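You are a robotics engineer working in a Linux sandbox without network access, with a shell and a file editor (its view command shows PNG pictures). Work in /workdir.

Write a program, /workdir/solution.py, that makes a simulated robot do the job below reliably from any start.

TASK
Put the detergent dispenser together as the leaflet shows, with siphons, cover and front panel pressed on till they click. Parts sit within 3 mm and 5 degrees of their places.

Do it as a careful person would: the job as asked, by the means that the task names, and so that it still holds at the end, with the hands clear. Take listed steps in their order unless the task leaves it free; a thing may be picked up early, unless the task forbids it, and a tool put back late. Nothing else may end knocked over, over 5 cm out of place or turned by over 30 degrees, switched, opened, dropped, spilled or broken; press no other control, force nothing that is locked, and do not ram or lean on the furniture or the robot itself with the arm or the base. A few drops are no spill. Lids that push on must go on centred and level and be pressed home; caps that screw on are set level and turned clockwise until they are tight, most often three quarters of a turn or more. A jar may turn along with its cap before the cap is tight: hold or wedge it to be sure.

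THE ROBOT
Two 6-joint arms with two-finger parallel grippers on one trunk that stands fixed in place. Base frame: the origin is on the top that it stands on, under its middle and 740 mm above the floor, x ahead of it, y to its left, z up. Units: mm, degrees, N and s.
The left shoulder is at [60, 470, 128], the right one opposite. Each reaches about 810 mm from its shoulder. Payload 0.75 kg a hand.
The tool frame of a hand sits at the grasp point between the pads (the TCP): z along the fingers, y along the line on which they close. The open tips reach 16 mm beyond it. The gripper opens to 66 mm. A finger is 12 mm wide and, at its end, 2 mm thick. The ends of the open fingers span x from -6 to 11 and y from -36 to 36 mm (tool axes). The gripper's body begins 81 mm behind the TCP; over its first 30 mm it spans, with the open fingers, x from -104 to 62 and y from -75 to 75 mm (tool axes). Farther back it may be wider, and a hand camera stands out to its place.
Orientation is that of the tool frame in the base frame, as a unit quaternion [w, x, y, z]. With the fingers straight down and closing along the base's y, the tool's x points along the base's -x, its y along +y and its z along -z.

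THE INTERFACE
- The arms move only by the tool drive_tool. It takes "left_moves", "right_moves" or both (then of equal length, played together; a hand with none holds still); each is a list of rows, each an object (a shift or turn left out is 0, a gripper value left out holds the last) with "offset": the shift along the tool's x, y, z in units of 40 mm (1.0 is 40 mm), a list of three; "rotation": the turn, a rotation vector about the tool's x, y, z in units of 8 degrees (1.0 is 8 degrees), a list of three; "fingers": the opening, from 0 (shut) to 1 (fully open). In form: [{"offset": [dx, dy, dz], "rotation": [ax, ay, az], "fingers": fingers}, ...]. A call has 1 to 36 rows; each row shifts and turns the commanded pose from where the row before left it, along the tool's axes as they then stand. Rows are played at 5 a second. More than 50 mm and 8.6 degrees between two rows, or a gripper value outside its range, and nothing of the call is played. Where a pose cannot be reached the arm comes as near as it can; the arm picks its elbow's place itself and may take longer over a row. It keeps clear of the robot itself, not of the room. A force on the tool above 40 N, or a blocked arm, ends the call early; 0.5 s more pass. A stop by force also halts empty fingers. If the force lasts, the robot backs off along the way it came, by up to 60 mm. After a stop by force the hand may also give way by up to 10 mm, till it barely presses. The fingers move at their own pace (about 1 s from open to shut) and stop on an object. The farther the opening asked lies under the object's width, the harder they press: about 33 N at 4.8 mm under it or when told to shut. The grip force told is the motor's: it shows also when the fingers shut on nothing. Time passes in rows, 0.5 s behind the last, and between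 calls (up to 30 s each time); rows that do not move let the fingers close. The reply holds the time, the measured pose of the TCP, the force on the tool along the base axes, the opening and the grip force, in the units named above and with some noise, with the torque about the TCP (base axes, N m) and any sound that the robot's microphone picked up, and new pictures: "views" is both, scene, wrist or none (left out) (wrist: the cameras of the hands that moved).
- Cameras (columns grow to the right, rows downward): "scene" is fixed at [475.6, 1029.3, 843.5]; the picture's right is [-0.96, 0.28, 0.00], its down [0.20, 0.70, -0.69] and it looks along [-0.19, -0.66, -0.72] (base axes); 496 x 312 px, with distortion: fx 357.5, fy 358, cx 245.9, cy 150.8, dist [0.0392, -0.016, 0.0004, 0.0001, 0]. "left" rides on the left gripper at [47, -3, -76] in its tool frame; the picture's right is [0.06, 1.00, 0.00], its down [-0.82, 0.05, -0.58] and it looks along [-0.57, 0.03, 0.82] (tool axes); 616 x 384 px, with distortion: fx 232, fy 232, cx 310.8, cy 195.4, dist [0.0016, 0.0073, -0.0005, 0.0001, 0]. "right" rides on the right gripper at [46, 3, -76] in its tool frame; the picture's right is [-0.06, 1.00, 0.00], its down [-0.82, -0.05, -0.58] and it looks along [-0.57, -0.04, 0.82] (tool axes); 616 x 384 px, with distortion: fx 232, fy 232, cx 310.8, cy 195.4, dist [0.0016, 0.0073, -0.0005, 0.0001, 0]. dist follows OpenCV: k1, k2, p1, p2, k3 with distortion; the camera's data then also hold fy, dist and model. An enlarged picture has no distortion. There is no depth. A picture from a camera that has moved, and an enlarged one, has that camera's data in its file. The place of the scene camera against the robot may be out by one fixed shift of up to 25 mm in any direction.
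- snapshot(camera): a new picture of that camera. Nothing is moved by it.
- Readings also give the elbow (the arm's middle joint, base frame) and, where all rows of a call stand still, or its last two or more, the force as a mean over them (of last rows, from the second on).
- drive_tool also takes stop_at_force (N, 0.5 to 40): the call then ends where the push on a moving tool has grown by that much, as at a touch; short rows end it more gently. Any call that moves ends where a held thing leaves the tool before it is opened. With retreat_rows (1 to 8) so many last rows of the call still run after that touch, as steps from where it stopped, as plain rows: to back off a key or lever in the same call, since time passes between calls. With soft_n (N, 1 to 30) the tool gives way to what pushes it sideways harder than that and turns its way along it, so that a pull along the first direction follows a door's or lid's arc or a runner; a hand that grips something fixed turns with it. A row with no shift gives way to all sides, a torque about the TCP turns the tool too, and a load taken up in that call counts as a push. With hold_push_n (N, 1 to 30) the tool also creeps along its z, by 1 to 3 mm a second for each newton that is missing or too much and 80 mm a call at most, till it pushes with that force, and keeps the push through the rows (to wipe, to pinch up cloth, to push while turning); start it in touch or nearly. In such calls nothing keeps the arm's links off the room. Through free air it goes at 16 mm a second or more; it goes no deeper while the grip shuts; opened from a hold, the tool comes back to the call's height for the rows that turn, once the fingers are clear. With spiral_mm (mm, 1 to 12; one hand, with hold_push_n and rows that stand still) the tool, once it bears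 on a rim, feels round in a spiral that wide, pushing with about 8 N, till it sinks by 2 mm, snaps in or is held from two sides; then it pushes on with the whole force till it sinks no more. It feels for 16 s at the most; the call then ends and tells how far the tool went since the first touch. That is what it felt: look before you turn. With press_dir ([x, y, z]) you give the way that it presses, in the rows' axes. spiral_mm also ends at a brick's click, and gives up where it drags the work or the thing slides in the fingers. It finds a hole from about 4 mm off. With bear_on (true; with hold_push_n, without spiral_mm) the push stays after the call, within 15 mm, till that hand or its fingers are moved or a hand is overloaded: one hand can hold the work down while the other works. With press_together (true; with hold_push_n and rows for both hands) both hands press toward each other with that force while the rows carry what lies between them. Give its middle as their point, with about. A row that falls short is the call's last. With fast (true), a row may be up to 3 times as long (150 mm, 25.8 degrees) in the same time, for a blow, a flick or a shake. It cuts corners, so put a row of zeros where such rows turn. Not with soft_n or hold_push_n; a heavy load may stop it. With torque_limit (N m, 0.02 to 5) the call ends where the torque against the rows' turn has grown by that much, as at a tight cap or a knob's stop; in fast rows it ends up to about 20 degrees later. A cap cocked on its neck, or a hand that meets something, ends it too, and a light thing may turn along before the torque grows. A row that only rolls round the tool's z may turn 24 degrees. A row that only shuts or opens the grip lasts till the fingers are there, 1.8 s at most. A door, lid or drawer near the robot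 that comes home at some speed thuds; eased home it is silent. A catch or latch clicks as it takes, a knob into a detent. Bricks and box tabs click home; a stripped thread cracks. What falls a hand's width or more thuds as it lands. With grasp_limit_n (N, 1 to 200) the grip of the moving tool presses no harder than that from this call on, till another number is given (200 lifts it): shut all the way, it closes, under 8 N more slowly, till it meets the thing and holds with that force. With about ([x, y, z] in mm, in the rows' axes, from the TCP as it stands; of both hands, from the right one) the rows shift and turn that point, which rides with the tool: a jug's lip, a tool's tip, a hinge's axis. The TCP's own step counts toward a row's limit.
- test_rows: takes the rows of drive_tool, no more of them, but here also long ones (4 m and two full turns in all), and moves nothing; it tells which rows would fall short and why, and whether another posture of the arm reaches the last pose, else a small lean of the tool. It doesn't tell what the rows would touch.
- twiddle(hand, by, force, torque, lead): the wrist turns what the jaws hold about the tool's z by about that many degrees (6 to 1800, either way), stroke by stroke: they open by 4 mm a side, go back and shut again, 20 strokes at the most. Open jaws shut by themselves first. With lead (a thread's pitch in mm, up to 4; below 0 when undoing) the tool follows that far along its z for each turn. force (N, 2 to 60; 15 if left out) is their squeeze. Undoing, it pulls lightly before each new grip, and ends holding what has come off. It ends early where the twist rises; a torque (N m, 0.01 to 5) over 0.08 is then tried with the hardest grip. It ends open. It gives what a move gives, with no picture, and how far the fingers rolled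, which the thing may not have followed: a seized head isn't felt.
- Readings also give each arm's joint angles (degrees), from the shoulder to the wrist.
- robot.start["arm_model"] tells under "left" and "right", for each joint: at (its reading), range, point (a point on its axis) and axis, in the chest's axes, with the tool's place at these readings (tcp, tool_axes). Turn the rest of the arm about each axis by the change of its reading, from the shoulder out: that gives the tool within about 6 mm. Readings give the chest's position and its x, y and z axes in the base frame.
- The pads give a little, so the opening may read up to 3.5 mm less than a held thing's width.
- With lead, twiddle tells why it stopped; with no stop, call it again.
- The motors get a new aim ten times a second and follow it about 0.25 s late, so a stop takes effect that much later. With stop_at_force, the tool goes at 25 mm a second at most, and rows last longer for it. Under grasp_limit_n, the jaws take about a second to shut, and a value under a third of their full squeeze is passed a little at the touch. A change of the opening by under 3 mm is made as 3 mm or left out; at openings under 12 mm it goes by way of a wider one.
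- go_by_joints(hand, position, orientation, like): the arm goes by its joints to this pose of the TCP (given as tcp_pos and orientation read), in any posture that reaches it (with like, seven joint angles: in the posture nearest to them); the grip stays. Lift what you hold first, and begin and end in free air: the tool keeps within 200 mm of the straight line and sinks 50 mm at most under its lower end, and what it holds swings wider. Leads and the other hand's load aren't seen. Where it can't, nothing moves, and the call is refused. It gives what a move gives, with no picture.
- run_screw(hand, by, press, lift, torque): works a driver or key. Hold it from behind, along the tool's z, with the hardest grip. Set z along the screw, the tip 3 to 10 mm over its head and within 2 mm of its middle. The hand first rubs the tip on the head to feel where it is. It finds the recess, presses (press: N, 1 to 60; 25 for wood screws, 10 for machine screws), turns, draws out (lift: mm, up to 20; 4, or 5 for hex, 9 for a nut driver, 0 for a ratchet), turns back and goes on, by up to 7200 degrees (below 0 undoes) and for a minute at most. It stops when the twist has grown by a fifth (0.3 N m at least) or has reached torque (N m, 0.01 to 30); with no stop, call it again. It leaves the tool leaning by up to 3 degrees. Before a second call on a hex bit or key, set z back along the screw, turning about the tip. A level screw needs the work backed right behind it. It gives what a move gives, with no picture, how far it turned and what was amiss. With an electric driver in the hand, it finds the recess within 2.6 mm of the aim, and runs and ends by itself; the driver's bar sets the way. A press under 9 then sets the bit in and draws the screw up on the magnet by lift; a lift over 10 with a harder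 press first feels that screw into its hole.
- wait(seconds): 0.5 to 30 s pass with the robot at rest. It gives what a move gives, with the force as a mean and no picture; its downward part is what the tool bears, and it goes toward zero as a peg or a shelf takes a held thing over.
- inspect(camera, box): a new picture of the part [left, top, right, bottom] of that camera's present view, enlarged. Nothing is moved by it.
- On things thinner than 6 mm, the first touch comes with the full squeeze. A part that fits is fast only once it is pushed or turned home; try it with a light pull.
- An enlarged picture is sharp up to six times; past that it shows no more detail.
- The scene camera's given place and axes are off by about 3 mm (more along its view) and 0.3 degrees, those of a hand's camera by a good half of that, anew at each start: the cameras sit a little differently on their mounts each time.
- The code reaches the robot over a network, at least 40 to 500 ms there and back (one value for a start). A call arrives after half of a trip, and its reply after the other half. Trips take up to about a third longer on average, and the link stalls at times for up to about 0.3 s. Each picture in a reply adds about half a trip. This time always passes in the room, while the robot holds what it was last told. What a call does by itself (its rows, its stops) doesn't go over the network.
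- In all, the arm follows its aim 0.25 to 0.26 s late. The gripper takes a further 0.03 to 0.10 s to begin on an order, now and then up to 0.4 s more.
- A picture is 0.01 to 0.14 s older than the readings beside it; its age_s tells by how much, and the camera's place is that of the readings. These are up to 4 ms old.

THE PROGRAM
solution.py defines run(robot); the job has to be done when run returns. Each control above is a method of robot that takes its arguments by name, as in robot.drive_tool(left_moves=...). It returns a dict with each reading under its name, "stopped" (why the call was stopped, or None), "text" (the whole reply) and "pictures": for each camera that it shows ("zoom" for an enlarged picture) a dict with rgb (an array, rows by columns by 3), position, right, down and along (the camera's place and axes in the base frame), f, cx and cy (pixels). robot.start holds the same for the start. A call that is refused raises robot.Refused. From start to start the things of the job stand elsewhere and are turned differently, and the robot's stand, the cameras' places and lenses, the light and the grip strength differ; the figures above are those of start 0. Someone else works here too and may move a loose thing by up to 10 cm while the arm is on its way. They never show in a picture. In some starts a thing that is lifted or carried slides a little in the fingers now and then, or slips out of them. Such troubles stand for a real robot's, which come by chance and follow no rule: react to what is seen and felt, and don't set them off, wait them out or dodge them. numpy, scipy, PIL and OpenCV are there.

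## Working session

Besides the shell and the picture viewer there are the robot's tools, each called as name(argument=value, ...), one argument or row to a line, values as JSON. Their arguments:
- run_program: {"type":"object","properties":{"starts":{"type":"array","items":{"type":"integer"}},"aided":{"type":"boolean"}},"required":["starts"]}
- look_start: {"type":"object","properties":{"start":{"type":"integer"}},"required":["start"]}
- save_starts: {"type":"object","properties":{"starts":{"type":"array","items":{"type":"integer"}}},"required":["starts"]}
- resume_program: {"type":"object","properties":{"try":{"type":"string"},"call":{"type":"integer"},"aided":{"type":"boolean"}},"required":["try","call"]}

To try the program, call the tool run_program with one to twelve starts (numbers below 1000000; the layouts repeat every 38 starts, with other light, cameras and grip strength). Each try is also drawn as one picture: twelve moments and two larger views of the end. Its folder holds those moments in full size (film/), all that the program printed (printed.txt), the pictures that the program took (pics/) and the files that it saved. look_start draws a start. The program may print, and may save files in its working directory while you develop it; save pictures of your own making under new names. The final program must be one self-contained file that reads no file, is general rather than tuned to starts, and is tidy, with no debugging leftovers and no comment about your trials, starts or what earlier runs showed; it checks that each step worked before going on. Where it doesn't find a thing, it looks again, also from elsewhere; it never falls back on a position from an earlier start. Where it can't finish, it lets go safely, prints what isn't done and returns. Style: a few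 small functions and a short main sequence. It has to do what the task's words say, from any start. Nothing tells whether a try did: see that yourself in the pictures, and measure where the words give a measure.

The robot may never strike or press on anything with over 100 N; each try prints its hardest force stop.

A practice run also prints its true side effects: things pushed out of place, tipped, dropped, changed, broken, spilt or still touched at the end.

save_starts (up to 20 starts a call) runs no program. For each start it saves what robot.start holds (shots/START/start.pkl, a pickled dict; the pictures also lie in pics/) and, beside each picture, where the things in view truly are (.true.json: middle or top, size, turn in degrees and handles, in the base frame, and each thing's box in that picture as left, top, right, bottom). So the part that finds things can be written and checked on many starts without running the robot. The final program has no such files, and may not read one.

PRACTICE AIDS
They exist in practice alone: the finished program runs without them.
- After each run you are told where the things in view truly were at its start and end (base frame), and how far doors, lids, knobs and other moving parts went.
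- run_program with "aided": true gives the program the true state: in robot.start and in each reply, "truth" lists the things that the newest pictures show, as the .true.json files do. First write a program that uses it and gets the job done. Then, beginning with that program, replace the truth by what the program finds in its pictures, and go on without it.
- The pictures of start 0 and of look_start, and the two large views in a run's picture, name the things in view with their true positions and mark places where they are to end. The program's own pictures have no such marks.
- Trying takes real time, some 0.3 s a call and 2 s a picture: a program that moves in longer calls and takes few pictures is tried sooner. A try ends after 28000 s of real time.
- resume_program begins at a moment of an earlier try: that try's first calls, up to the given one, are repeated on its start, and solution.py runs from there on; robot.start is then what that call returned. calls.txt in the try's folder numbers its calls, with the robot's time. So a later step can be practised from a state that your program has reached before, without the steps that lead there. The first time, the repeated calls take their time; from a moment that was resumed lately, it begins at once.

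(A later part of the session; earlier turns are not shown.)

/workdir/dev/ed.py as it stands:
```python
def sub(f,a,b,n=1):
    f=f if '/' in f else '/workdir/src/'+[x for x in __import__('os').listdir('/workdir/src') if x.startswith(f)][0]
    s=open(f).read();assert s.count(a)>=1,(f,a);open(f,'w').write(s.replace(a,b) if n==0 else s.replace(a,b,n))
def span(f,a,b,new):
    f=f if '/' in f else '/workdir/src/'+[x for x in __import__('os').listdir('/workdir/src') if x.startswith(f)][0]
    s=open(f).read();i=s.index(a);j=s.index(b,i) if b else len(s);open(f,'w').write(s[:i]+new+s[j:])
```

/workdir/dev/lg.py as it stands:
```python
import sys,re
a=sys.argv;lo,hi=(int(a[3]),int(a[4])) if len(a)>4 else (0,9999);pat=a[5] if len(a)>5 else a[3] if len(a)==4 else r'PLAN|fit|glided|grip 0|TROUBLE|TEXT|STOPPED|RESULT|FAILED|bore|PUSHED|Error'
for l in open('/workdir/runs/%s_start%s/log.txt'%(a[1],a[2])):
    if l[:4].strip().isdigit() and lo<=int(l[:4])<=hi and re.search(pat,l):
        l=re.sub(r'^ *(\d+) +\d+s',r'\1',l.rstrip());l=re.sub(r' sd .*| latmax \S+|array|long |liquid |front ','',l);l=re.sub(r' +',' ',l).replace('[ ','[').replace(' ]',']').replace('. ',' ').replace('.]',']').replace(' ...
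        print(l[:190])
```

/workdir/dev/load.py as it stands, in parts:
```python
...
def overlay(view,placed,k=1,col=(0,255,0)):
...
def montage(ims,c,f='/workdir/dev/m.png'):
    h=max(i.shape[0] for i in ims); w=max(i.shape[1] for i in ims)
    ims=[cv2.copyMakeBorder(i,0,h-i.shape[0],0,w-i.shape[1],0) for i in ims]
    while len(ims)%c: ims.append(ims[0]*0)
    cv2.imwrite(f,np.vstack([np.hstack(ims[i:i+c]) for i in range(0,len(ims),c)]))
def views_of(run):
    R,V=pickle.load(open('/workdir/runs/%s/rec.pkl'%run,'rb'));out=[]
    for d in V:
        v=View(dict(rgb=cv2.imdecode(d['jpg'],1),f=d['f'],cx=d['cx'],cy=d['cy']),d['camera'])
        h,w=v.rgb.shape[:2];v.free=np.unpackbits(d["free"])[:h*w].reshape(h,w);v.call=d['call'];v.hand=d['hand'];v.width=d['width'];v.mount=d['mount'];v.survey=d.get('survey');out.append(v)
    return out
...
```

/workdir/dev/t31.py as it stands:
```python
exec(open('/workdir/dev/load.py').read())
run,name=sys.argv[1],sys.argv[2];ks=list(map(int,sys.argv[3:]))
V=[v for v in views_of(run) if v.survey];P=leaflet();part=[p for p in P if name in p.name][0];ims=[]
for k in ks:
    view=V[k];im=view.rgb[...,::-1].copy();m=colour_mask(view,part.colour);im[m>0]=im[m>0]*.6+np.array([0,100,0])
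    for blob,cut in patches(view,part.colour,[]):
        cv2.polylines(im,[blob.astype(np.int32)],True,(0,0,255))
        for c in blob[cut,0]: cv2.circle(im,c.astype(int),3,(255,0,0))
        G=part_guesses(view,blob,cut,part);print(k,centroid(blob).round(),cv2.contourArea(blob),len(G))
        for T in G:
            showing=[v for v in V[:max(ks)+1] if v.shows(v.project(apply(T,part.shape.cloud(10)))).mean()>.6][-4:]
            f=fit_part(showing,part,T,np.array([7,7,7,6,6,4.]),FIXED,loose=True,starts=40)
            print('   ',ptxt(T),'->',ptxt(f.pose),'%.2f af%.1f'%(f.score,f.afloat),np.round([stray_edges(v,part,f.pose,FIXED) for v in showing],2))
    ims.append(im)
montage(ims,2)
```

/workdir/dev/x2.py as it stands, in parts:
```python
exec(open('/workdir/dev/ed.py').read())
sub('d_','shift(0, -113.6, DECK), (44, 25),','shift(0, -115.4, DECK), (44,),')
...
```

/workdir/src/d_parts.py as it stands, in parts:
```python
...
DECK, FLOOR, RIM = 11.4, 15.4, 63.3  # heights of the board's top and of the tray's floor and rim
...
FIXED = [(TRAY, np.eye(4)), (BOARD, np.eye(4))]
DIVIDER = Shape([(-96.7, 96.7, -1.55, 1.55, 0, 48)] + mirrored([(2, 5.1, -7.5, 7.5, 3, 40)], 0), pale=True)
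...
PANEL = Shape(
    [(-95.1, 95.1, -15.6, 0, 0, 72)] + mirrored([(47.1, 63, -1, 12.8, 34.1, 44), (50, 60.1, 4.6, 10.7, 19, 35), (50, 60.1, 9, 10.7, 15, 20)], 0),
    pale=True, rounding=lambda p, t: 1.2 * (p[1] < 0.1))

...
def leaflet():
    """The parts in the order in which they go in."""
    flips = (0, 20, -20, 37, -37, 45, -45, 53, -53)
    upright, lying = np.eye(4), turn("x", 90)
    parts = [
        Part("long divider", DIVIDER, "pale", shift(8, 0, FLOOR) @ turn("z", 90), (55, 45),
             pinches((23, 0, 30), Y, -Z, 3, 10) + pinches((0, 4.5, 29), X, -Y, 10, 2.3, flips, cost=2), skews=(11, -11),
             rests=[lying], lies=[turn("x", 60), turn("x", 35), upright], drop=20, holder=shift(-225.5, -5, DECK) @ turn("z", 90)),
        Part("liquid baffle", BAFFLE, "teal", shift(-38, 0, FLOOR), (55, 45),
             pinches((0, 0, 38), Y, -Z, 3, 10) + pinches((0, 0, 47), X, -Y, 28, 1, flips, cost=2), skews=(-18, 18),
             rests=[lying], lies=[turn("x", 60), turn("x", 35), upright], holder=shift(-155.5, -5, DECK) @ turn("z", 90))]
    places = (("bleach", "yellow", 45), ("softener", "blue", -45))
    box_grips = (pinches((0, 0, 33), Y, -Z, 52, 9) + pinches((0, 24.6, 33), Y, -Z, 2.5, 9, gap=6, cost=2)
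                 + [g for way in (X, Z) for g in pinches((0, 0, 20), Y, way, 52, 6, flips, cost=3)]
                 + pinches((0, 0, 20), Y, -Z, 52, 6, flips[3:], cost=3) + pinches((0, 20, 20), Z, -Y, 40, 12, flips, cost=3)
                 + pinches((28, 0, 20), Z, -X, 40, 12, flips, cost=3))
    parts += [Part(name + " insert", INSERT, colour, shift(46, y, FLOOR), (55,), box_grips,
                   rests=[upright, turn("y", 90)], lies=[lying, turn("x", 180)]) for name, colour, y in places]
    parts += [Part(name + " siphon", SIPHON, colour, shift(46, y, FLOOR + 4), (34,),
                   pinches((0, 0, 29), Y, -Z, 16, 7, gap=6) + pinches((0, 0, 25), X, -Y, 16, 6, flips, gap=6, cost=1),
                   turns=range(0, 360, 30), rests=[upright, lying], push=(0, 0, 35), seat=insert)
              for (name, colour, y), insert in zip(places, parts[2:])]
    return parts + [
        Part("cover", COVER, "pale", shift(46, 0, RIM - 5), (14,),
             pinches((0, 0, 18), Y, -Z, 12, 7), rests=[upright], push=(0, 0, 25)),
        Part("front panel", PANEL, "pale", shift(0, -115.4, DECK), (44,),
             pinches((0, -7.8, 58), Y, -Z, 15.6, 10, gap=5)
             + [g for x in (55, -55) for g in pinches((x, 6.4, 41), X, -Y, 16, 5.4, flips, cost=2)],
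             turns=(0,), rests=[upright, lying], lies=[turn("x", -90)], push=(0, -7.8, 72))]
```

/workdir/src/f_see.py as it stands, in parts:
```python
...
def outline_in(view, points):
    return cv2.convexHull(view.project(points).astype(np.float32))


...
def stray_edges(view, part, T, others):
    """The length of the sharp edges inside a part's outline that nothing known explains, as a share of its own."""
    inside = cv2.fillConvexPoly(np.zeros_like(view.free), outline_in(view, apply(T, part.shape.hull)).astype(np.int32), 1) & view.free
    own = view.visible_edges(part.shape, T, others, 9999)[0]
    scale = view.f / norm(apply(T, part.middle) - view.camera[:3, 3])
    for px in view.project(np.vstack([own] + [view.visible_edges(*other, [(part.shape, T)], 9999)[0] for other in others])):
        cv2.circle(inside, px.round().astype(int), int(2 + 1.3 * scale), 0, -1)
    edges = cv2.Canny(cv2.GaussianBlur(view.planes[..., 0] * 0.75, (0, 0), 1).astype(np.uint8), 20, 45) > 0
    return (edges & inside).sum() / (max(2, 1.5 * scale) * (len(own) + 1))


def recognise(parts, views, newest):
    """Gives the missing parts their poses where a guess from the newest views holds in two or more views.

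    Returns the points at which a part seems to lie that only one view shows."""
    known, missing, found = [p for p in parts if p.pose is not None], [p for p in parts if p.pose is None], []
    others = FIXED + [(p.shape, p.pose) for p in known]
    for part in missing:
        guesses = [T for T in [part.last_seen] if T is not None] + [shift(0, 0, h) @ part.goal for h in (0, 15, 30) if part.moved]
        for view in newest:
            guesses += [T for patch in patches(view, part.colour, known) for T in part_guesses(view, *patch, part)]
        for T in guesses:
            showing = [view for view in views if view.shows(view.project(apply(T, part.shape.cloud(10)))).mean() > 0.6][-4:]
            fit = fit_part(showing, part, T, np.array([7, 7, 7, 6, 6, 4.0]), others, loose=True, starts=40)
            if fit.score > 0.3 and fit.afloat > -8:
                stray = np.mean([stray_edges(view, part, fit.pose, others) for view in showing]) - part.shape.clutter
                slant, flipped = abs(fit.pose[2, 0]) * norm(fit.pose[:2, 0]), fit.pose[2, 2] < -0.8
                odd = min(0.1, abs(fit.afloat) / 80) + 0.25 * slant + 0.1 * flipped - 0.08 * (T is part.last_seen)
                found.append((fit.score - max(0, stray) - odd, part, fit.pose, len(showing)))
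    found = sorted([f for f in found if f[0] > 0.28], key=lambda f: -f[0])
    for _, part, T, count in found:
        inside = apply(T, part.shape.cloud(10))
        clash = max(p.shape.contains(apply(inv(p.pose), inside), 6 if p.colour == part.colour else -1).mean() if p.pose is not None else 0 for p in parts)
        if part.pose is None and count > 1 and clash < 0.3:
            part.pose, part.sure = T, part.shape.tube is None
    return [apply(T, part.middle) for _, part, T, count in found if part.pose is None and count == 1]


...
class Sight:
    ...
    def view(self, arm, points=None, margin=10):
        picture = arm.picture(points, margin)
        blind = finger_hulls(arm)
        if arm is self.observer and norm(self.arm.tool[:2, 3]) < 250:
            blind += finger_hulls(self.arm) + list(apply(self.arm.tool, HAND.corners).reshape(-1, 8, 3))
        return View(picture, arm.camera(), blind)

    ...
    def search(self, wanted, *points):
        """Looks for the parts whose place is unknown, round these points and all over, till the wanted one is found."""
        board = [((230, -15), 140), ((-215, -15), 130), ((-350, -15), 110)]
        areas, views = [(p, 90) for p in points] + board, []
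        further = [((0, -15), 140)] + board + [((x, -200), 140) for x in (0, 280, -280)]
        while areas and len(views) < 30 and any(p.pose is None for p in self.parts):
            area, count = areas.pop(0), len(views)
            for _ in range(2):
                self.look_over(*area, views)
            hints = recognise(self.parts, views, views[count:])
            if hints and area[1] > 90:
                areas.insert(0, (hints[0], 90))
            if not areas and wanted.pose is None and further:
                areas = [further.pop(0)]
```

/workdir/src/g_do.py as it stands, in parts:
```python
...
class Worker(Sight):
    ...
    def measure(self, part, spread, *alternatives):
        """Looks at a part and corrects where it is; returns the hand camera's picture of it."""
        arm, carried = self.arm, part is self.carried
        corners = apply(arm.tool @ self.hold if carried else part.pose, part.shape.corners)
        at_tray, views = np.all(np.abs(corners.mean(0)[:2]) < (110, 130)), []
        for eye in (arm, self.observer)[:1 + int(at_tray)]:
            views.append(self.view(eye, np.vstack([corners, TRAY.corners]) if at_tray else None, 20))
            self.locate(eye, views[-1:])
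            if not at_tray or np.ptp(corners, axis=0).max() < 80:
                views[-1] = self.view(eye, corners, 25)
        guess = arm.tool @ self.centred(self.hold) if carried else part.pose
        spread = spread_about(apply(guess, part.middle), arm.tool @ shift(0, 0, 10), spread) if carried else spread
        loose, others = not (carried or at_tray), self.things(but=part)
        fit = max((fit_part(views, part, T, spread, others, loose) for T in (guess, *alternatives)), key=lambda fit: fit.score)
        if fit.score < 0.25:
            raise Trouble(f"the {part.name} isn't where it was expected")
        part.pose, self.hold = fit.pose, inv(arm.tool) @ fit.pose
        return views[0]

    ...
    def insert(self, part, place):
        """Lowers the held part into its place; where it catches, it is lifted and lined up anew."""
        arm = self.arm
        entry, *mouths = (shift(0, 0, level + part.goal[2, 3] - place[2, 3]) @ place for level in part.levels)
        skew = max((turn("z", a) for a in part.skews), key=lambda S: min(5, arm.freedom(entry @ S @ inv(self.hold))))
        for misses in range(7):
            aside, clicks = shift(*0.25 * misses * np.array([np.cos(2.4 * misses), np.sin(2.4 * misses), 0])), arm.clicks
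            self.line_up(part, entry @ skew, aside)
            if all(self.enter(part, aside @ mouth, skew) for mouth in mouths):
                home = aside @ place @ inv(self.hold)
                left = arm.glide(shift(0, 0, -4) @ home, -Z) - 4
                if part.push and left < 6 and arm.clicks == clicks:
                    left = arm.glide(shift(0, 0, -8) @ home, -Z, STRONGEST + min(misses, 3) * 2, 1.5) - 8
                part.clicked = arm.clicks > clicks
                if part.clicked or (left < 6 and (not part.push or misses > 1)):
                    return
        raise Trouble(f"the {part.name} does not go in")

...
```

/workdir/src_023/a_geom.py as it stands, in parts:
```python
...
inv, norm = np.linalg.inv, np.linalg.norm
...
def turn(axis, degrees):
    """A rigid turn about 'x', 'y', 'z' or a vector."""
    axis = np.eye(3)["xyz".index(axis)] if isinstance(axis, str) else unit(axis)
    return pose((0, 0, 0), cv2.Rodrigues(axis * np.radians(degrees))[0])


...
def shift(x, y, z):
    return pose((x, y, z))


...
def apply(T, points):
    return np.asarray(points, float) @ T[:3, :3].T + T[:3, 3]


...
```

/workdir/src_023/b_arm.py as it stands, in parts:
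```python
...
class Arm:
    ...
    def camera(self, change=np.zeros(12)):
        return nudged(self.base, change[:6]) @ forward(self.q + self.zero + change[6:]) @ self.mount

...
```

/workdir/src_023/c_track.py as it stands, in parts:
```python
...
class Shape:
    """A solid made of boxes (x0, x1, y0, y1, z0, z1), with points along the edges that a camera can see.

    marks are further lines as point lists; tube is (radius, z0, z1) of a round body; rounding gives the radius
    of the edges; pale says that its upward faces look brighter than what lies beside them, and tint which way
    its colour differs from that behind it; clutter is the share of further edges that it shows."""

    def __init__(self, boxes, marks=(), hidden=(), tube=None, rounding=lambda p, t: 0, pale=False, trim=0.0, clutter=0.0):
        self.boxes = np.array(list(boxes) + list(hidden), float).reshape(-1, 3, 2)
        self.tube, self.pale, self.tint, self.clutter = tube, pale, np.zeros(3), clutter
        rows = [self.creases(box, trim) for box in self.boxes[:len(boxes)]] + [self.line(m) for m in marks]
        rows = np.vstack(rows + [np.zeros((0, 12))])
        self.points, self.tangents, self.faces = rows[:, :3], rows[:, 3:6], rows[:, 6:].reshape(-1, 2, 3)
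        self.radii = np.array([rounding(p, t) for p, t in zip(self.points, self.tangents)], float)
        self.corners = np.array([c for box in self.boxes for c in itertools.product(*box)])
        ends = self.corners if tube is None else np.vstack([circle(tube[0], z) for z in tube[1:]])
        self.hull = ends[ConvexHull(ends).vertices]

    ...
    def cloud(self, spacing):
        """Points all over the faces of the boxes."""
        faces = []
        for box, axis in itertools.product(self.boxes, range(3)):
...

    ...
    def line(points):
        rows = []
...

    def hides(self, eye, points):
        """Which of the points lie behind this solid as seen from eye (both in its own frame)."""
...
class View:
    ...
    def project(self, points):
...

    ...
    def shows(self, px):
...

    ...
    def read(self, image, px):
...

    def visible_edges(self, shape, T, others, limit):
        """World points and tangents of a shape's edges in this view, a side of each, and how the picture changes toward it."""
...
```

```bash
cd /workdir; python3 dev/t31.py 025_start211 panel 2 3 4 5 | cut -c1-200; for s in 246 260 263 244 247; do python3 dev/lg.py 025 $s recog; done; tail -qn1 runs/025*/log.txt | tr '\n' ' '
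```

```text
2 [165. 342.] 26.5 3
    [-400.  -166.4   46.6] [-169.2   15.2   20.4] -> [-403.6 -166.3   47.4] [-176.8   10.8   19.9] 0.02 af24.3 [0.16]
    [-431.3 -160.4   30.5] [  2.    8.6 -15.6] -> [-431.3 -160.4   25.6] [  2.    8.6 -15.6] -1.20 af5.0 []
    [-403.  -130.2  138. ] [-161.1   24.8 -160.8] -> [-401.8 -129.   133.1] [-169.5   35.1 -165.2] 0.02 af21.4 [0.13]
2 [247. 330.] 46.5 0
2 [231. 318.] 453.0 0
2 [269. 163.] 1510.5 0
2 [170. 152.] 13996.0 6
    [-300.4  -10.4   14.1] [-89.6  -1.6  -4.2] -> [-298.4   -6.5    7.9] [-89.7  -0.3  -1.4] 0.44 af-4.4 [0.35 0.31 1.18 0.99]
    [-316.    -9.5   11.4] [87.6  0.   0. ] -> [-313.9   -6.9    8.5] [90.2  0.3  1.4] 0.35 af-4.1 [0.5  0.29 0.79 0.76]
    [-277.9  -54.2  122.6] [-125.4   48.6  132.7] -> [-275.3  -49.8  122.1] [-124.7   47.7  136.8] 0.10 af-2.8 [0.2  0.5  0.75 0.48]
    [-287.7  -37.7  106.8] [-113.3   25.1  133.4] -> [-300.9  -29.   100.5] [-105.4   25.2  147.7] 0.12 af-14.1 [0.27 0.54 0.78 0.64]
    [-311.4  -20.9   67.1] [-61.1 -35.9 -58.6] -> [-300.6  -17.9   68.1] [-70.4 -32.3 -43.7] 0.12 af7.3 [0.17 0.9  1.84 1.35]
    [-326.   -21.1   46.8] [-72.1 -21.8 -54.1] -> [-313.8  -11.2   44.5] [-80.8 -16.6 -40.3] 0.15 af7.3 [0.18 1.04 1.45 1.07]
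3 [225. 222.] 7898.0 2
    [-298.5   -5.9   11.4] [-90.6   0.    0. ] -> [-298.4   -6.5    7.9] [-89.7  -0.3  -1.4] 0.43 af-4.4 [0.35 0.31 1.18 0.99]
    [-312.5   -5.8   11.4] [89.9  0.   0. ] -> [-311.5   -7.4    8.3] [90.1  0.4 -0.4] 0.36 af-4.1 [0.85 0.47 0.79 0.76]
3 [290. 166.] 1946.0 0
4 [425. 377.] 130.5 0
4 [318. 289.] 14926.0 6
    [-297.4   -6.4   11.4] [-90.6   0.    0. ] -> [-298.4   -6.5    7.9] [-89.7  -0.3  -1.4] 0.43 af-4.4 [0.35 0.31 1.18 0.99]
    [-312.6   -6.3   11.4] [90.  0.  0.] -> [-312.2   -7.2    8.3] [90.1  0.3  0.1] 0.36 af-4.0 [0.7  0.45 0.79 0.76]
    [-275.8  -12.    53.1] [-100.2  -19.    46.4] -> [-282.3   -0.3   42.8] [-94.7 -14.   32. ] 0.13 af0.6 [0.65 0.73 0.45 0.5 ]
    [-286.   -19.4   57.8] [-106.2  -23.6   35.4] -> [-286.1  -22.1   48.3] [-99.8 -28.7  32.3] 0.11 af-16.0 [0.55 0.69 0.47 0.54]
    [-315.7  -20.2   64. ] [ 78.7  30.  -16.8] -> [-310.1  -18.    62.5] [ 83.6  31.3 -12.3] 0.15 af2.2 [0.89 0.93 0.34 0.3 ]
    [-335.2   11.3   92.2] [-102.6  -17.6 -133.3] -> [-331.6   12.4   92.1] [ -95.3  -15.3 -147.5] 0.15 af-3.8 [1.18 1.22 0.52 0.7 ]
5 [206. 379.] 81.0 0
5 [400. 377.] 774.0 0
5 [325. 282.] 12477.5 5
    [-297.7   -4.7   11.4] [-90.6   0.    0. ] -> [-298.4   -6.5    7.9] [-89.7  -0.3  -1.4] 0.43 af-4.4 [0.35 0.31 1.18 0.99]
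    [-300.7   -3.9   23.4] [-88.9   0.    0. ] -> [-298.4   -6.5    7.9] [-89.7  -0.3  -1.4] 0.43 af-4.4 [0.35 0.31 1.18 0.99]
    [-297.3   14.3  113.9] [  86.5   22.1 -178.4] -> [-303.3    7.1  100.9] [ 84.8  15.3 177.1] 0.20 af-6.7 [0.46 0.37 0.45 0.28]
    [-314.6   -3.7  101.9] [ 93.4  -6.1 146.9] -> [-315.6  -11.    96.8] [ 92.9  -7.6 149.3] 0.13 af5.1 [0.68 0.68 0.37 0.62]
    [-305.3  -17.4   64. ] [ 78.7  30.  -16.8] -> [-308.3  -20.9   56. ] [ 82.5  34.1 -13.3] 0.14 af-8.6 [0.87 0.99 0.31 0.28]
5 [141. 214.] 3162.0 0
9 recognise hints [[186 85 34]
16 recognise hints [] ['divider', 'baffle', 'panel']
24 recognise hints [] []
9 recognise hints [[200 90 34]
16 recognise hints [] ['divider', 'baffle', 'panel']
24 recognise hints [] []
9 recognise hints [[181 70 34]
15 recognise hints [] ['divider', 'baffle', 'panel']
22 recognise hints [] []
9 recognise hints [[174 98 35]
15 recognise hints [] ['divider', 'baffle', 'panel']
23 recognise hints [[-364 -16 25]
30 recognise hints [] []
9 recognise hints [[158 101 34]
15 recognise hints [] ['divider', 'baffle', 'panel']
22 recognise hints [[-347 5 27]
28 recognise hints [] []
  23 141s end 218 MB   16 126s end 208 MB   16 122s end 209 MB   16 123s end 208 MB   30 157s end 216 MB   24 147s end 215 MB   28 153s end 214 MB   17 120s end 211 MB   16 122s end 211 MB   16 127s end 211 MB   24 147s end 217 MB   22 139s end 217 MB 
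```

View /workdir/dev/m.png

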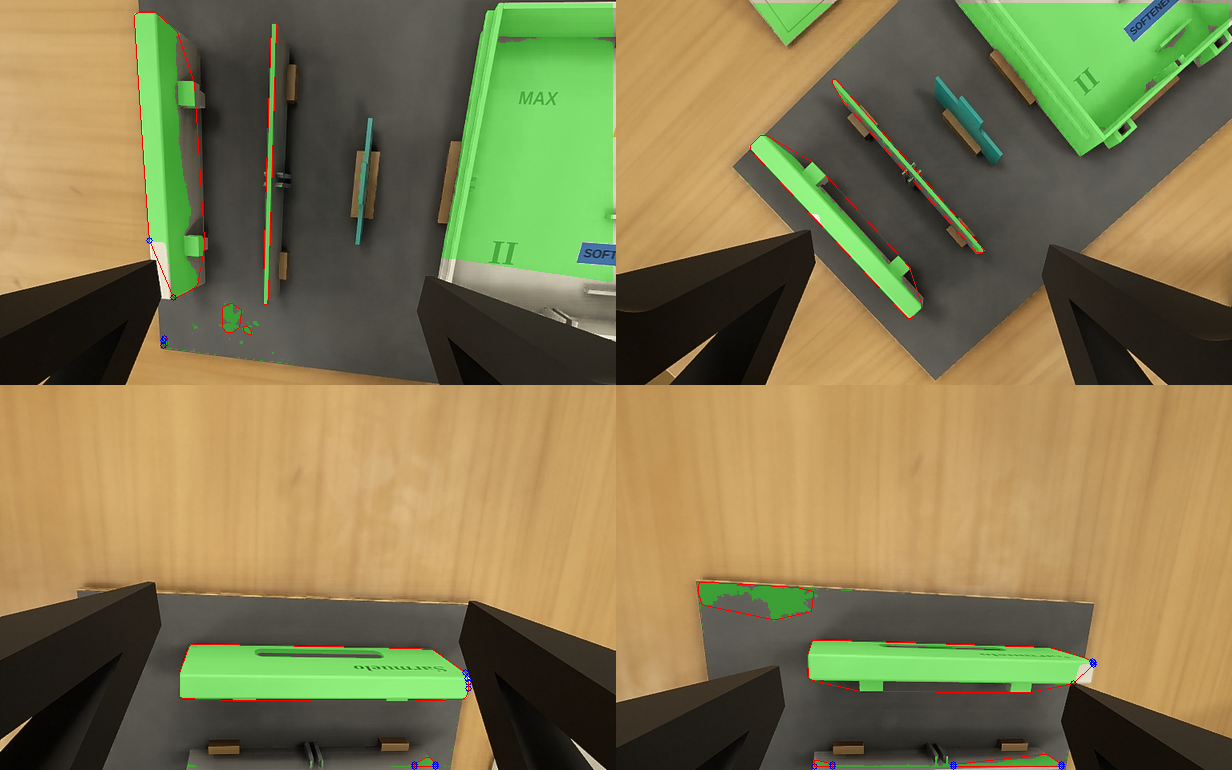

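```bash
cd /workdir; python3 dev/lg.py 025 211 0 30 | cut -c1-170; python3 - <<'E'
exec(open('/workdir/dev/load.py').read())
V=views_of('025_start211');P=leaflet()
T=shift(-297.7,-5,DECK)@turn('z',-90)
ims=[overlay(v,[(PANEL,T),(DIVIDER,P[0].last_seen)]+FIXED) for v in V if v.call>9]
print([(v.call,v.survey) for v in V if v.call>9])
montage(ims[:8],2)
E
```

```text
[(11, False), (12, True), (15, False), (16, True), (19, False), (20, True), (22, False), (23, True)]
```

View /workdir/dev/m.png

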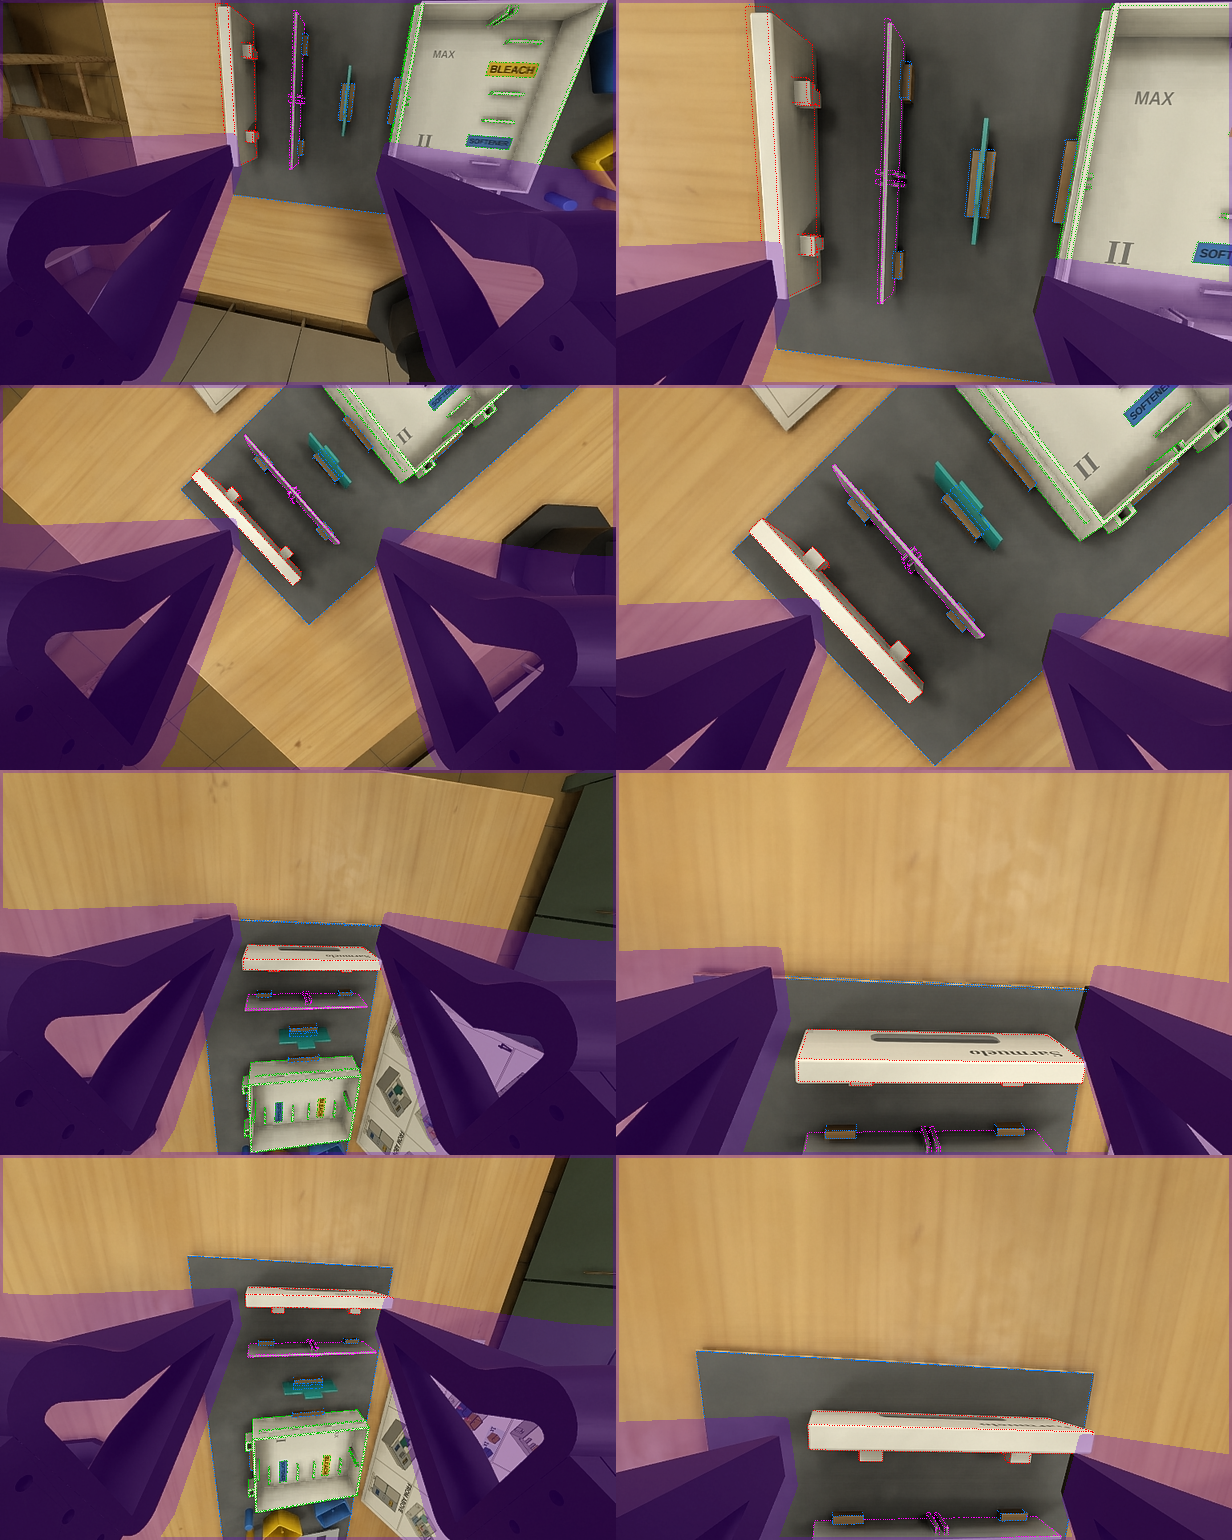

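```bash
cd /workdir; python3 - <<'E'
exec(open('/workdir/dev/load.py').read())
import glob,os
ims=[]
def rect(v,T):
    x,z=np.meshgrid(np.arange(-100,100,.33),np.arange(77,-5,-.33))
    P=np.stack([x,0*x-15.6,z],-1)
    im=v.read(v.rgb,v.project(apply(T,P)))[...,::-1].copy()
    for k in range(-100,100,10): cv2.line(im,(int((k+100)/.33),0),(int((k+100)/.33),6 if k else 14),(0,0,255))
    for k in range(0,80,10): cv2.line(im,(0,int((77-k)/.33)),(8,int((77-k)/.33)),(0,0,255))
    return im
for run in ['025_start211','025_start246','025_start260','025_start263','024_start203','024_start220','024_start226','024_start214']:
    V=views_of(run);F=pickle.load(open('/workdir/runs/%s/fits.pkl'%run,'rb'))
    c=[(V[i],f[7]) for f in F if 'panel' in f[1] for i in f[2]] or [(v,shift(-297.7,-5,DECK)@turn('z',-90)) for v in V if v.survey]
    def q(vT):
        v,T=vT;e=apply(inv(T),v.camera[:3,3])-(0,-15,36);return -e[1]/norm(e)*v.f/norm(e)*v.shows(v.project(apply(T,PANEL.cloud(10)))).mean()
    v,T=max(c,key=q);print(run,v.call,v.hand,q((v,T)));ims.append(rect(v,T))
montage(ims,2)
E
```

```text
025_start211 20 left 0.3812513059595052
025_start246 6 left -0.0
025_start260 6 left -0.0
025_start263 6 left -0.0
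024_start203 472 left -0.03116454391443479
024_start220 550 left 0.023607397056922712
024_start226 489 left -0.020069781579985416
024_start214 534 left -0.06427007562612694
```

View /workdir/dev/m.png

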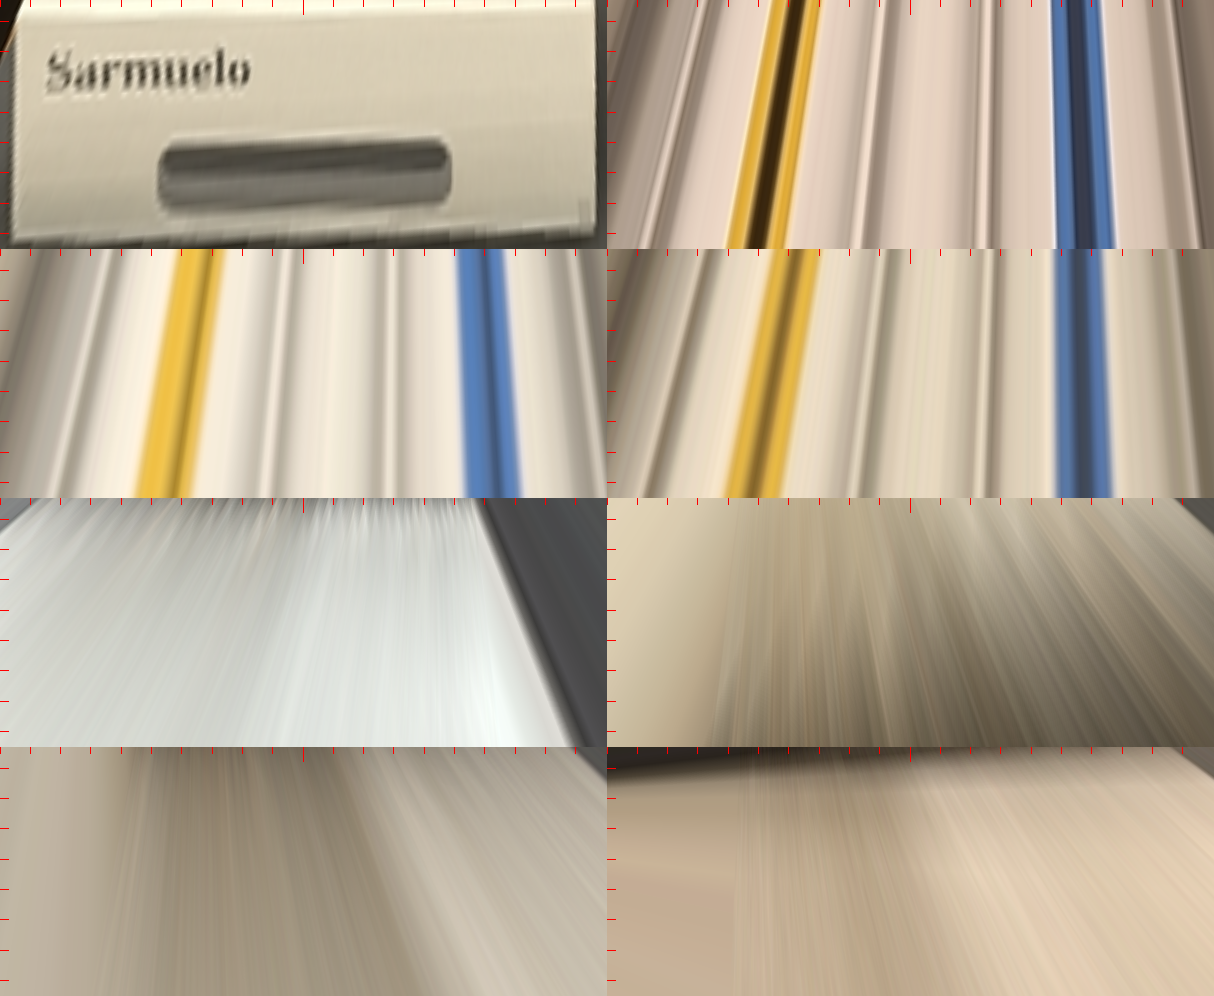

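```bash
cd /workdir; python3 - <<'E'
exec(open('dev/ed.py').read())
sub('c_','''clutter is the share of further edges that it shows."""''','''clutter is the share of further edges that it shows, and
    printed the side on which it shows any number of them."""''')
sub('c_','trim=0.0, clutter=0.0):','trim=0.0,\n                 clutter=0.0, printed=(0, 0, 0)):')
sub('c_','self.tube, self.pale, self.tint, self.clutter = tube, pale, np.zeros(3), clutter','self.tube, self.pale, self.tint, self.clutter, self.printed = tube, pale, np.zeros(3), clutter, printed')
sub('d_','pale=True, rounding=lambda p, t: 1.2 * (p[1] < 0.1))','pale=True, rounding=lambda p, t: 1.2 * (p[1] < 0.1), printed=-Y)')
sub('d_','rests=[upright, lying], lies=[turn("x", -90)], push=(0, -7.8, 72)','rests=[upright, lying], push=(0, -7.8, 72)')
sub('f_','''    inside = cv2.fillConvexPoly(np.zeros_like''','''    if (apply(inv(T), view.camera[:3, 3]) - part.middle) @ part.shape.printed > 0:
        return 0.0
    inside = cv2.fillConvexPoly(np.zeros_like''')
sub('f_','''    others = FIXED + [(p.shape, p.pose) for p in known]
''','''    others, strictness = FIXED + [(p.shape, p.pose) for p in known], min(1, 7 / max(1, len(views))) ** 2
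''')
sub('f_','fit.score - max(0, stray) - odd','fit.score - strictness * max(0, stray) - odd')
sub('g_','if fit.score < 0.25:','if fit.score < (0.1 if carried else 0.25):')
sub('g_','''        entry, *mouths = (shift(0, 0, level + part.goal[2, 3] - place[2, 3]) @ place for level in part.levels)
''','''        raised = place[2, 3] - part.goal[2, 3]
        entry, *mouths = (shift(0, 0, level - raised) @ place for level in part.levels)
''')
sub('g_','(left < 6 and (not part.push or misses > 1))','(left + raised < 6 + part.drop and (not part.push or misses > 1))')
E
timeout 570 python3 dev/rtest.py 025 024_start2{17,03,14,00,20,26} 2>&1 | cut -c1-220 | tail -60
```

```text
025_start211 6 views 14s front panel d591 a93
025_start232 4 views 14s front panel d590 a93
025_start234 4 views 13s front panel d586 a35
025_start237 4 views 14s front panel d590 a92
025_start244 8 views 13s front panel d654 a0
025_start246 6 views 15s front panel d591 a92
025_start247 8 views 14s front panel d637 a3
025_start250 4 views 13s front panel d591 a92
025_start256 4 views 13s front panel d590 a92
025_start257 4 views 13s front panel d590 a93
025_start260 6 views 16s bleach siphon d3 a7; front panel d589 a89
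025_start263 6 views 16s front panel d590 a91
024_start217 6 views 15s front panel d641 a3
024_start203 4 views 14s front panel d590 a91
024_start214 4 views 12s front panel d621 a2
024_start200 6 views 16s front panel d636 a1
024_start220 4 views 14s front panel d638 a2
024_start226 6 views 13s front panel d661 a7
```

```bash
cd /workdir; python3 dev/t31.py 025_start232 panel 0 1 | cut -c1-200;  python3 dev/t31.py 024_start220 panel 0 1 | cut -c1-200
```

```text
0 [509. 137.] 3363.5 0
0 [353. 111.] 20475.5 4
    [258.2   0.7  37.4] [84.8  1.  52.7] -> [254.3   2.1  51.5] [90.   0.1 64.1] 0.25 af25.8 [0.73 0.97]
    [319.5  -8.9  35.8] [ 88.   14.9 -63.4] -> [327.6  -4.7  32.1] [ 89.4   7.5 -92.9] 0.44 af-3.2 [0. 0.]
    [328.7  -6.2  39. ] [-90.1   0.   90. ] -> [327.7 -10.   30.1] [-89.8   0.6  98.6] 0.36 af-8.5 [0.82 0.79]
    [256.9  -3.2  40. ] [89.   5.6 93. ] -> [255.1  -1.6  24.4] [89.5  0.5 83.2] 0.35 af-6.7 [0.83 0.7 ]
1 [245. 125.] 13645.5 4
    [260.1  -5.2  11.4] [90.  0.  0.] -> [260.1   4.1  12. ] [90.  -0.2 -5.7] 0.21 af1.2 [0.   0.48]
    [275.8  -5.3  11.4] [-90.6   0.    0. ] -> [271.9   5.8  13.5] [-89.9   0.1 -12.5] 0.29 af4.9 [0. 0.]
    [326.2  -6.1  31.5] [-92.4  -2.8  83.7] -> [327.7 -10.   30.1] [-89.8   0.6  98.5] 0.36 af-8.4 [0.81 0.79]
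    [256.4  -4.8  32.3] [89.3  1.2 92.6] -> [255.   -9.6  24.7] [90.2 -0.9 83.3] 0.35 af-7.9 [0.79 0.6 ]
1 [231.   9.] 262.0 0
0 [304. 343.] 484.0 0
0 [352. 325.] 279.5 0
0 [372. 317.] 39.0 0
0 [380. 307.] 60.0 0
0 [561. 117.] 139.5 0
0 [597.  84.] 467.5 2
    [ 528.6 -184.6   14.4] [146.9   1.8  -2.5] -> [ 528.6 -184.6   14.4] [146.9   1.8  -2.5] -1.20 af11.4 []
    [ 535.9 -174.    14.2] [-33.4  -0.7   6.3] -> [ 535.9 -174.    14.2] [-33.4  -0.7   6.3] -1.20 af11.4 []
0 [516. 108.] 7553.0 0
0 [356.  99.] 22329.5 4
    [319.1 -10.7  35.8] [ 88.   14.9 -63.4] -> [327.6  -5.5  30.6] [ 89.6   5.8 -92. ] 0.35 af-2.2 [0. 0.]
    [258.   -1.   37.4] [84.8  1.  52.7] -> [254.2   1.2  50.9] [89.9 -0.1 63.7] 0.25 af25.2 [0.68 0.95]
    [328.2  -6.8  39. ] [-89.7   0.   90. ] -> [327.4  -9.5  30.4] [-90.    0.1  99.2] 0.38 af-8.1 [0.81 0.8 ]
    [256.6  -4.   40. ] [89.   5.6 93. ] -> [255.   -9.3  23.4] [90.  -0.5 82.3] 0.38 af-7.9 [0.79 0.7 ]
1 [555. 234.] 129.0 0
1 [580. 236.] 751.5 0
1 [243. 119.] 14626.0 4
    [259.2  -5.2  11.4] [89.9  0.   0. ] -> [256.5   2.7  16.9] [90.1 -0.  11.1] 0.25 af4.6 [0.36 0.56]
    [274.8  -5.3  11.4] [-90.6   0.    0. ] -> [271.7   3.   14. ] [-90.   -0.1 -11. ] 0.31 af5.0 [0. 0.]
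    [325.7  -6.2  31.5] [-92.4  -2.8  83.7] -> [327.4  -9.5  30.3] [-90.    0.1  99.1] 0.38 af-8.1 [0.81 0.8 ]
    [256.   -5.   32.3] [89.3  1.2 92.6] -> [255.   -9.3  23.5] [90.  -0.5 82.3] 0.38 af-7.9 [0.79 0.7 ]
1 [243.  13.] 1146.5 0
```

```bash
cd /workdir; python3 - <<'E'
exec(open('dev/ed.py').read())
sub('c_','''clutter is the share of further edges that it shows, and
    printed the side on which it shows any number of them."""''','''clutter is the share of further edges that it shows, and
    ornaments are the corners of patches that may show any."""''')
sub('c_','clutter=0.0, printed=(0, 0, 0)):','clutter=0.0, ornaments=()):')
sub('c_','self.clutter, self.printed = tube, pale, np.zeros(3), clutter, printed','self.clutter, self.ornaments = tube, pale, np.zeros(3), clutter, ornaments')
sub('d_',', printed=-Y)',''',
    ornaments=np.array([list(itertools.product(x, [-15.8], z)) for x, z in (((-90, 0), (42, 66)), ((-54, 54), (3, 36)))]))''')
sub('f_','''    if (apply(inv(T), view.camera[:3, 3]) - part.middle) @ part.shape.printed > 0:
        return 0.0
''','')
sub('f_','''    own = view.visible_edges(part.shape, T, others, 9999)[0]
''','''    for corners in part.shape.ornaments:
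        if not part.shape.hides(apply(inv(T), view.camera[:3, 3]), corners).any():
            cv2.fillConvexPoly(inside, outline_in(view, apply(T, corners)).astype(np.int32), 0)
    own = view.visible_edges(part.shape, T, others, 9999)[0]
''')
sub('f_','min(1, 7 / max(1, len(views))) ** 2','(12 / max(12, len(views))) ** 2')
sub('f_','for x in (0, 280, -280)]','for x in (0, 280, -280)] + board')
sub('f_','len(views) < 30','len(views) < 36')
E
python3 dev/t31.py 025_start232 panel 0 1 | cut -c1-200;python3 dev/t31.py 025_start211 panel 4 5 | cut -c1-200
timeout 470 python3 dev/rtest.py 025 024_start2{17,03,14,00,20,26} 2>&1 | cut -c1-220 | tail -60
```

```text
0 [509. 137.] 3363.5 0
0 [353. 111.] 20475.5 4
    [258.2   0.7  37.4] [84.8  1.  52.7] -> [254.3   2.1  51.5] [90.   0.1 64.1] 0.25 af25.8 [0.73 0.97]
    [319.5  -8.9  35.8] [ 88.   14.9 -63.4] -> [327.6  -4.7  32.1] [ 89.4   7.5 -92.9] 0.44 af-3.2 [0.55 0.66]
    [328.7  -6.2  39. ] [-90.1   0.   90. ] -> [327.7 -10.   30.1] [-89.8   0.6  98.6] 0.36 af-8.5 [0.82 0.79]
    [256.9  -3.2  40. ] [89.   5.6 93. ] -> [255.1  -1.6  24.4] [89.5  0.5 83.2] 0.35 af-6.7 [0.83 0.7 ]
1 [245. 125.] 13645.5 4
    [260.1  -5.2  11.4] [90.  0.  0.] -> [260.1   4.1  12. ] [90.  -0.2 -5.7] 0.21 af1.2 [0.24 0.48]
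    [275.8  -5.3  11.4] [-90.6   0.    0. ] -> [271.9   5.8  13.5] [-89.9   0.1 -12.5] 0.29 af4.9 [0.38 0.52]
    [326.2  -6.1  31.5] [-92.4  -2.8  83.7] -> [327.7 -10.   30.1] [-89.8   0.6  98.5] 0.36 af-8.4 [0.81 0.79]
    [256.4  -4.8  32.3] [89.3  1.2 92.6] -> [255.   -9.6  24.7] [90.2 -0.9 83.3] 0.35 af-7.9 [0.79 0.6 ]
1 [231.   9.] 262.0 0
4 [425. 377.] 130.5 0
4 [318. 289.] 14926.0 4
    [-297.4   -6.4   11.4] [-90.6   0.    0. ] -> [-298.4   -6.5    7.9] [-89.7  -0.3  -1.4] 0.43 af-4.4 [0.35 0.31 0.14 0.26]
    [-312.6   -6.3   11.4] [90.  0.  0.] -> [-312.2   -7.2    8.3] [90.1  0.3  0.1] 0.36 af-4.0 [0.55 0.22 0.79 0.76]
    [-275.8  -12.    53.1] [-100.2  -19.    46.4] -> [-282.3   -0.3   42.8] [-94.7 -14.   32. ] 0.13 af0.6 [0.65 0.73 0.45 0.5 ]
    [-316.9   17.3  127.5] [ 78.7  30.  163.2] -> [-328.8   20.4  131.6] [ 81.6  30.  163.4] 0.10 af9.0 [0.2  0.25 0.4  0.29]
5 [206. 379.] 81.0 0
5 [400. 377.] 774.0 0
5 [325. 282.] 12477.5 4
    [-297.7   -4.7   11.4] [-90.6   0.    0. ] -> [-298.4   -6.5    7.9] [-89.7  -0.3  -1.4] 0.43 af-4.4 [0.35 0.31 0.14 0.26]
    [-300.7   -3.9   23.4] [-88.9   0.    0. ] -> [-298.4   -6.5    7.9] [-89.7  -0.3  -1.4] 0.43 af-4.4 [0.35 0.31 0.14 0.26]
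    [-297.3   14.3  113.9] [  86.5   22.1 -178.4] -> [-303.3    7.1  100.9] [ 84.8  15.3 177.1] 0.20 af-6.7 [0.46 0.37 0.2  0.27]
    [-306.3   20.4  127.5] [ 78.7  30.  163.2] -> [-307.    18.4  113.2] [ 79.8  29.1 159. ] 0.13 af-8.1 [0.51 0.58 0.17 0.5 ]
5 [141. 214.] 3162.0 0
025_start211 6 views 16s MISSING front panel
025_start232 4 views 13s 
025_start234 4 views 13s front panel d21 a29
025_start237 4 views 14s 
025_start244 8 views 14s 
025_start246 6 views 16s front panel d14 a1
025_start247 8 views 15s 
025_start250 4 views 14s 
025_start256 4 views 14s 
025_start257 4 views 14s 
025_start260 6 views 19s bleach siphon d3 a7; front panel d22 a13
025_start263 6 views 17s 
024_start217 6 views 16s 
024_start203 4 views 15s 
024_start214 4 views 14s 
024_start200 6 views 18s 
024_start220 4 views 15s 
024_start226 6 views 14s 
```

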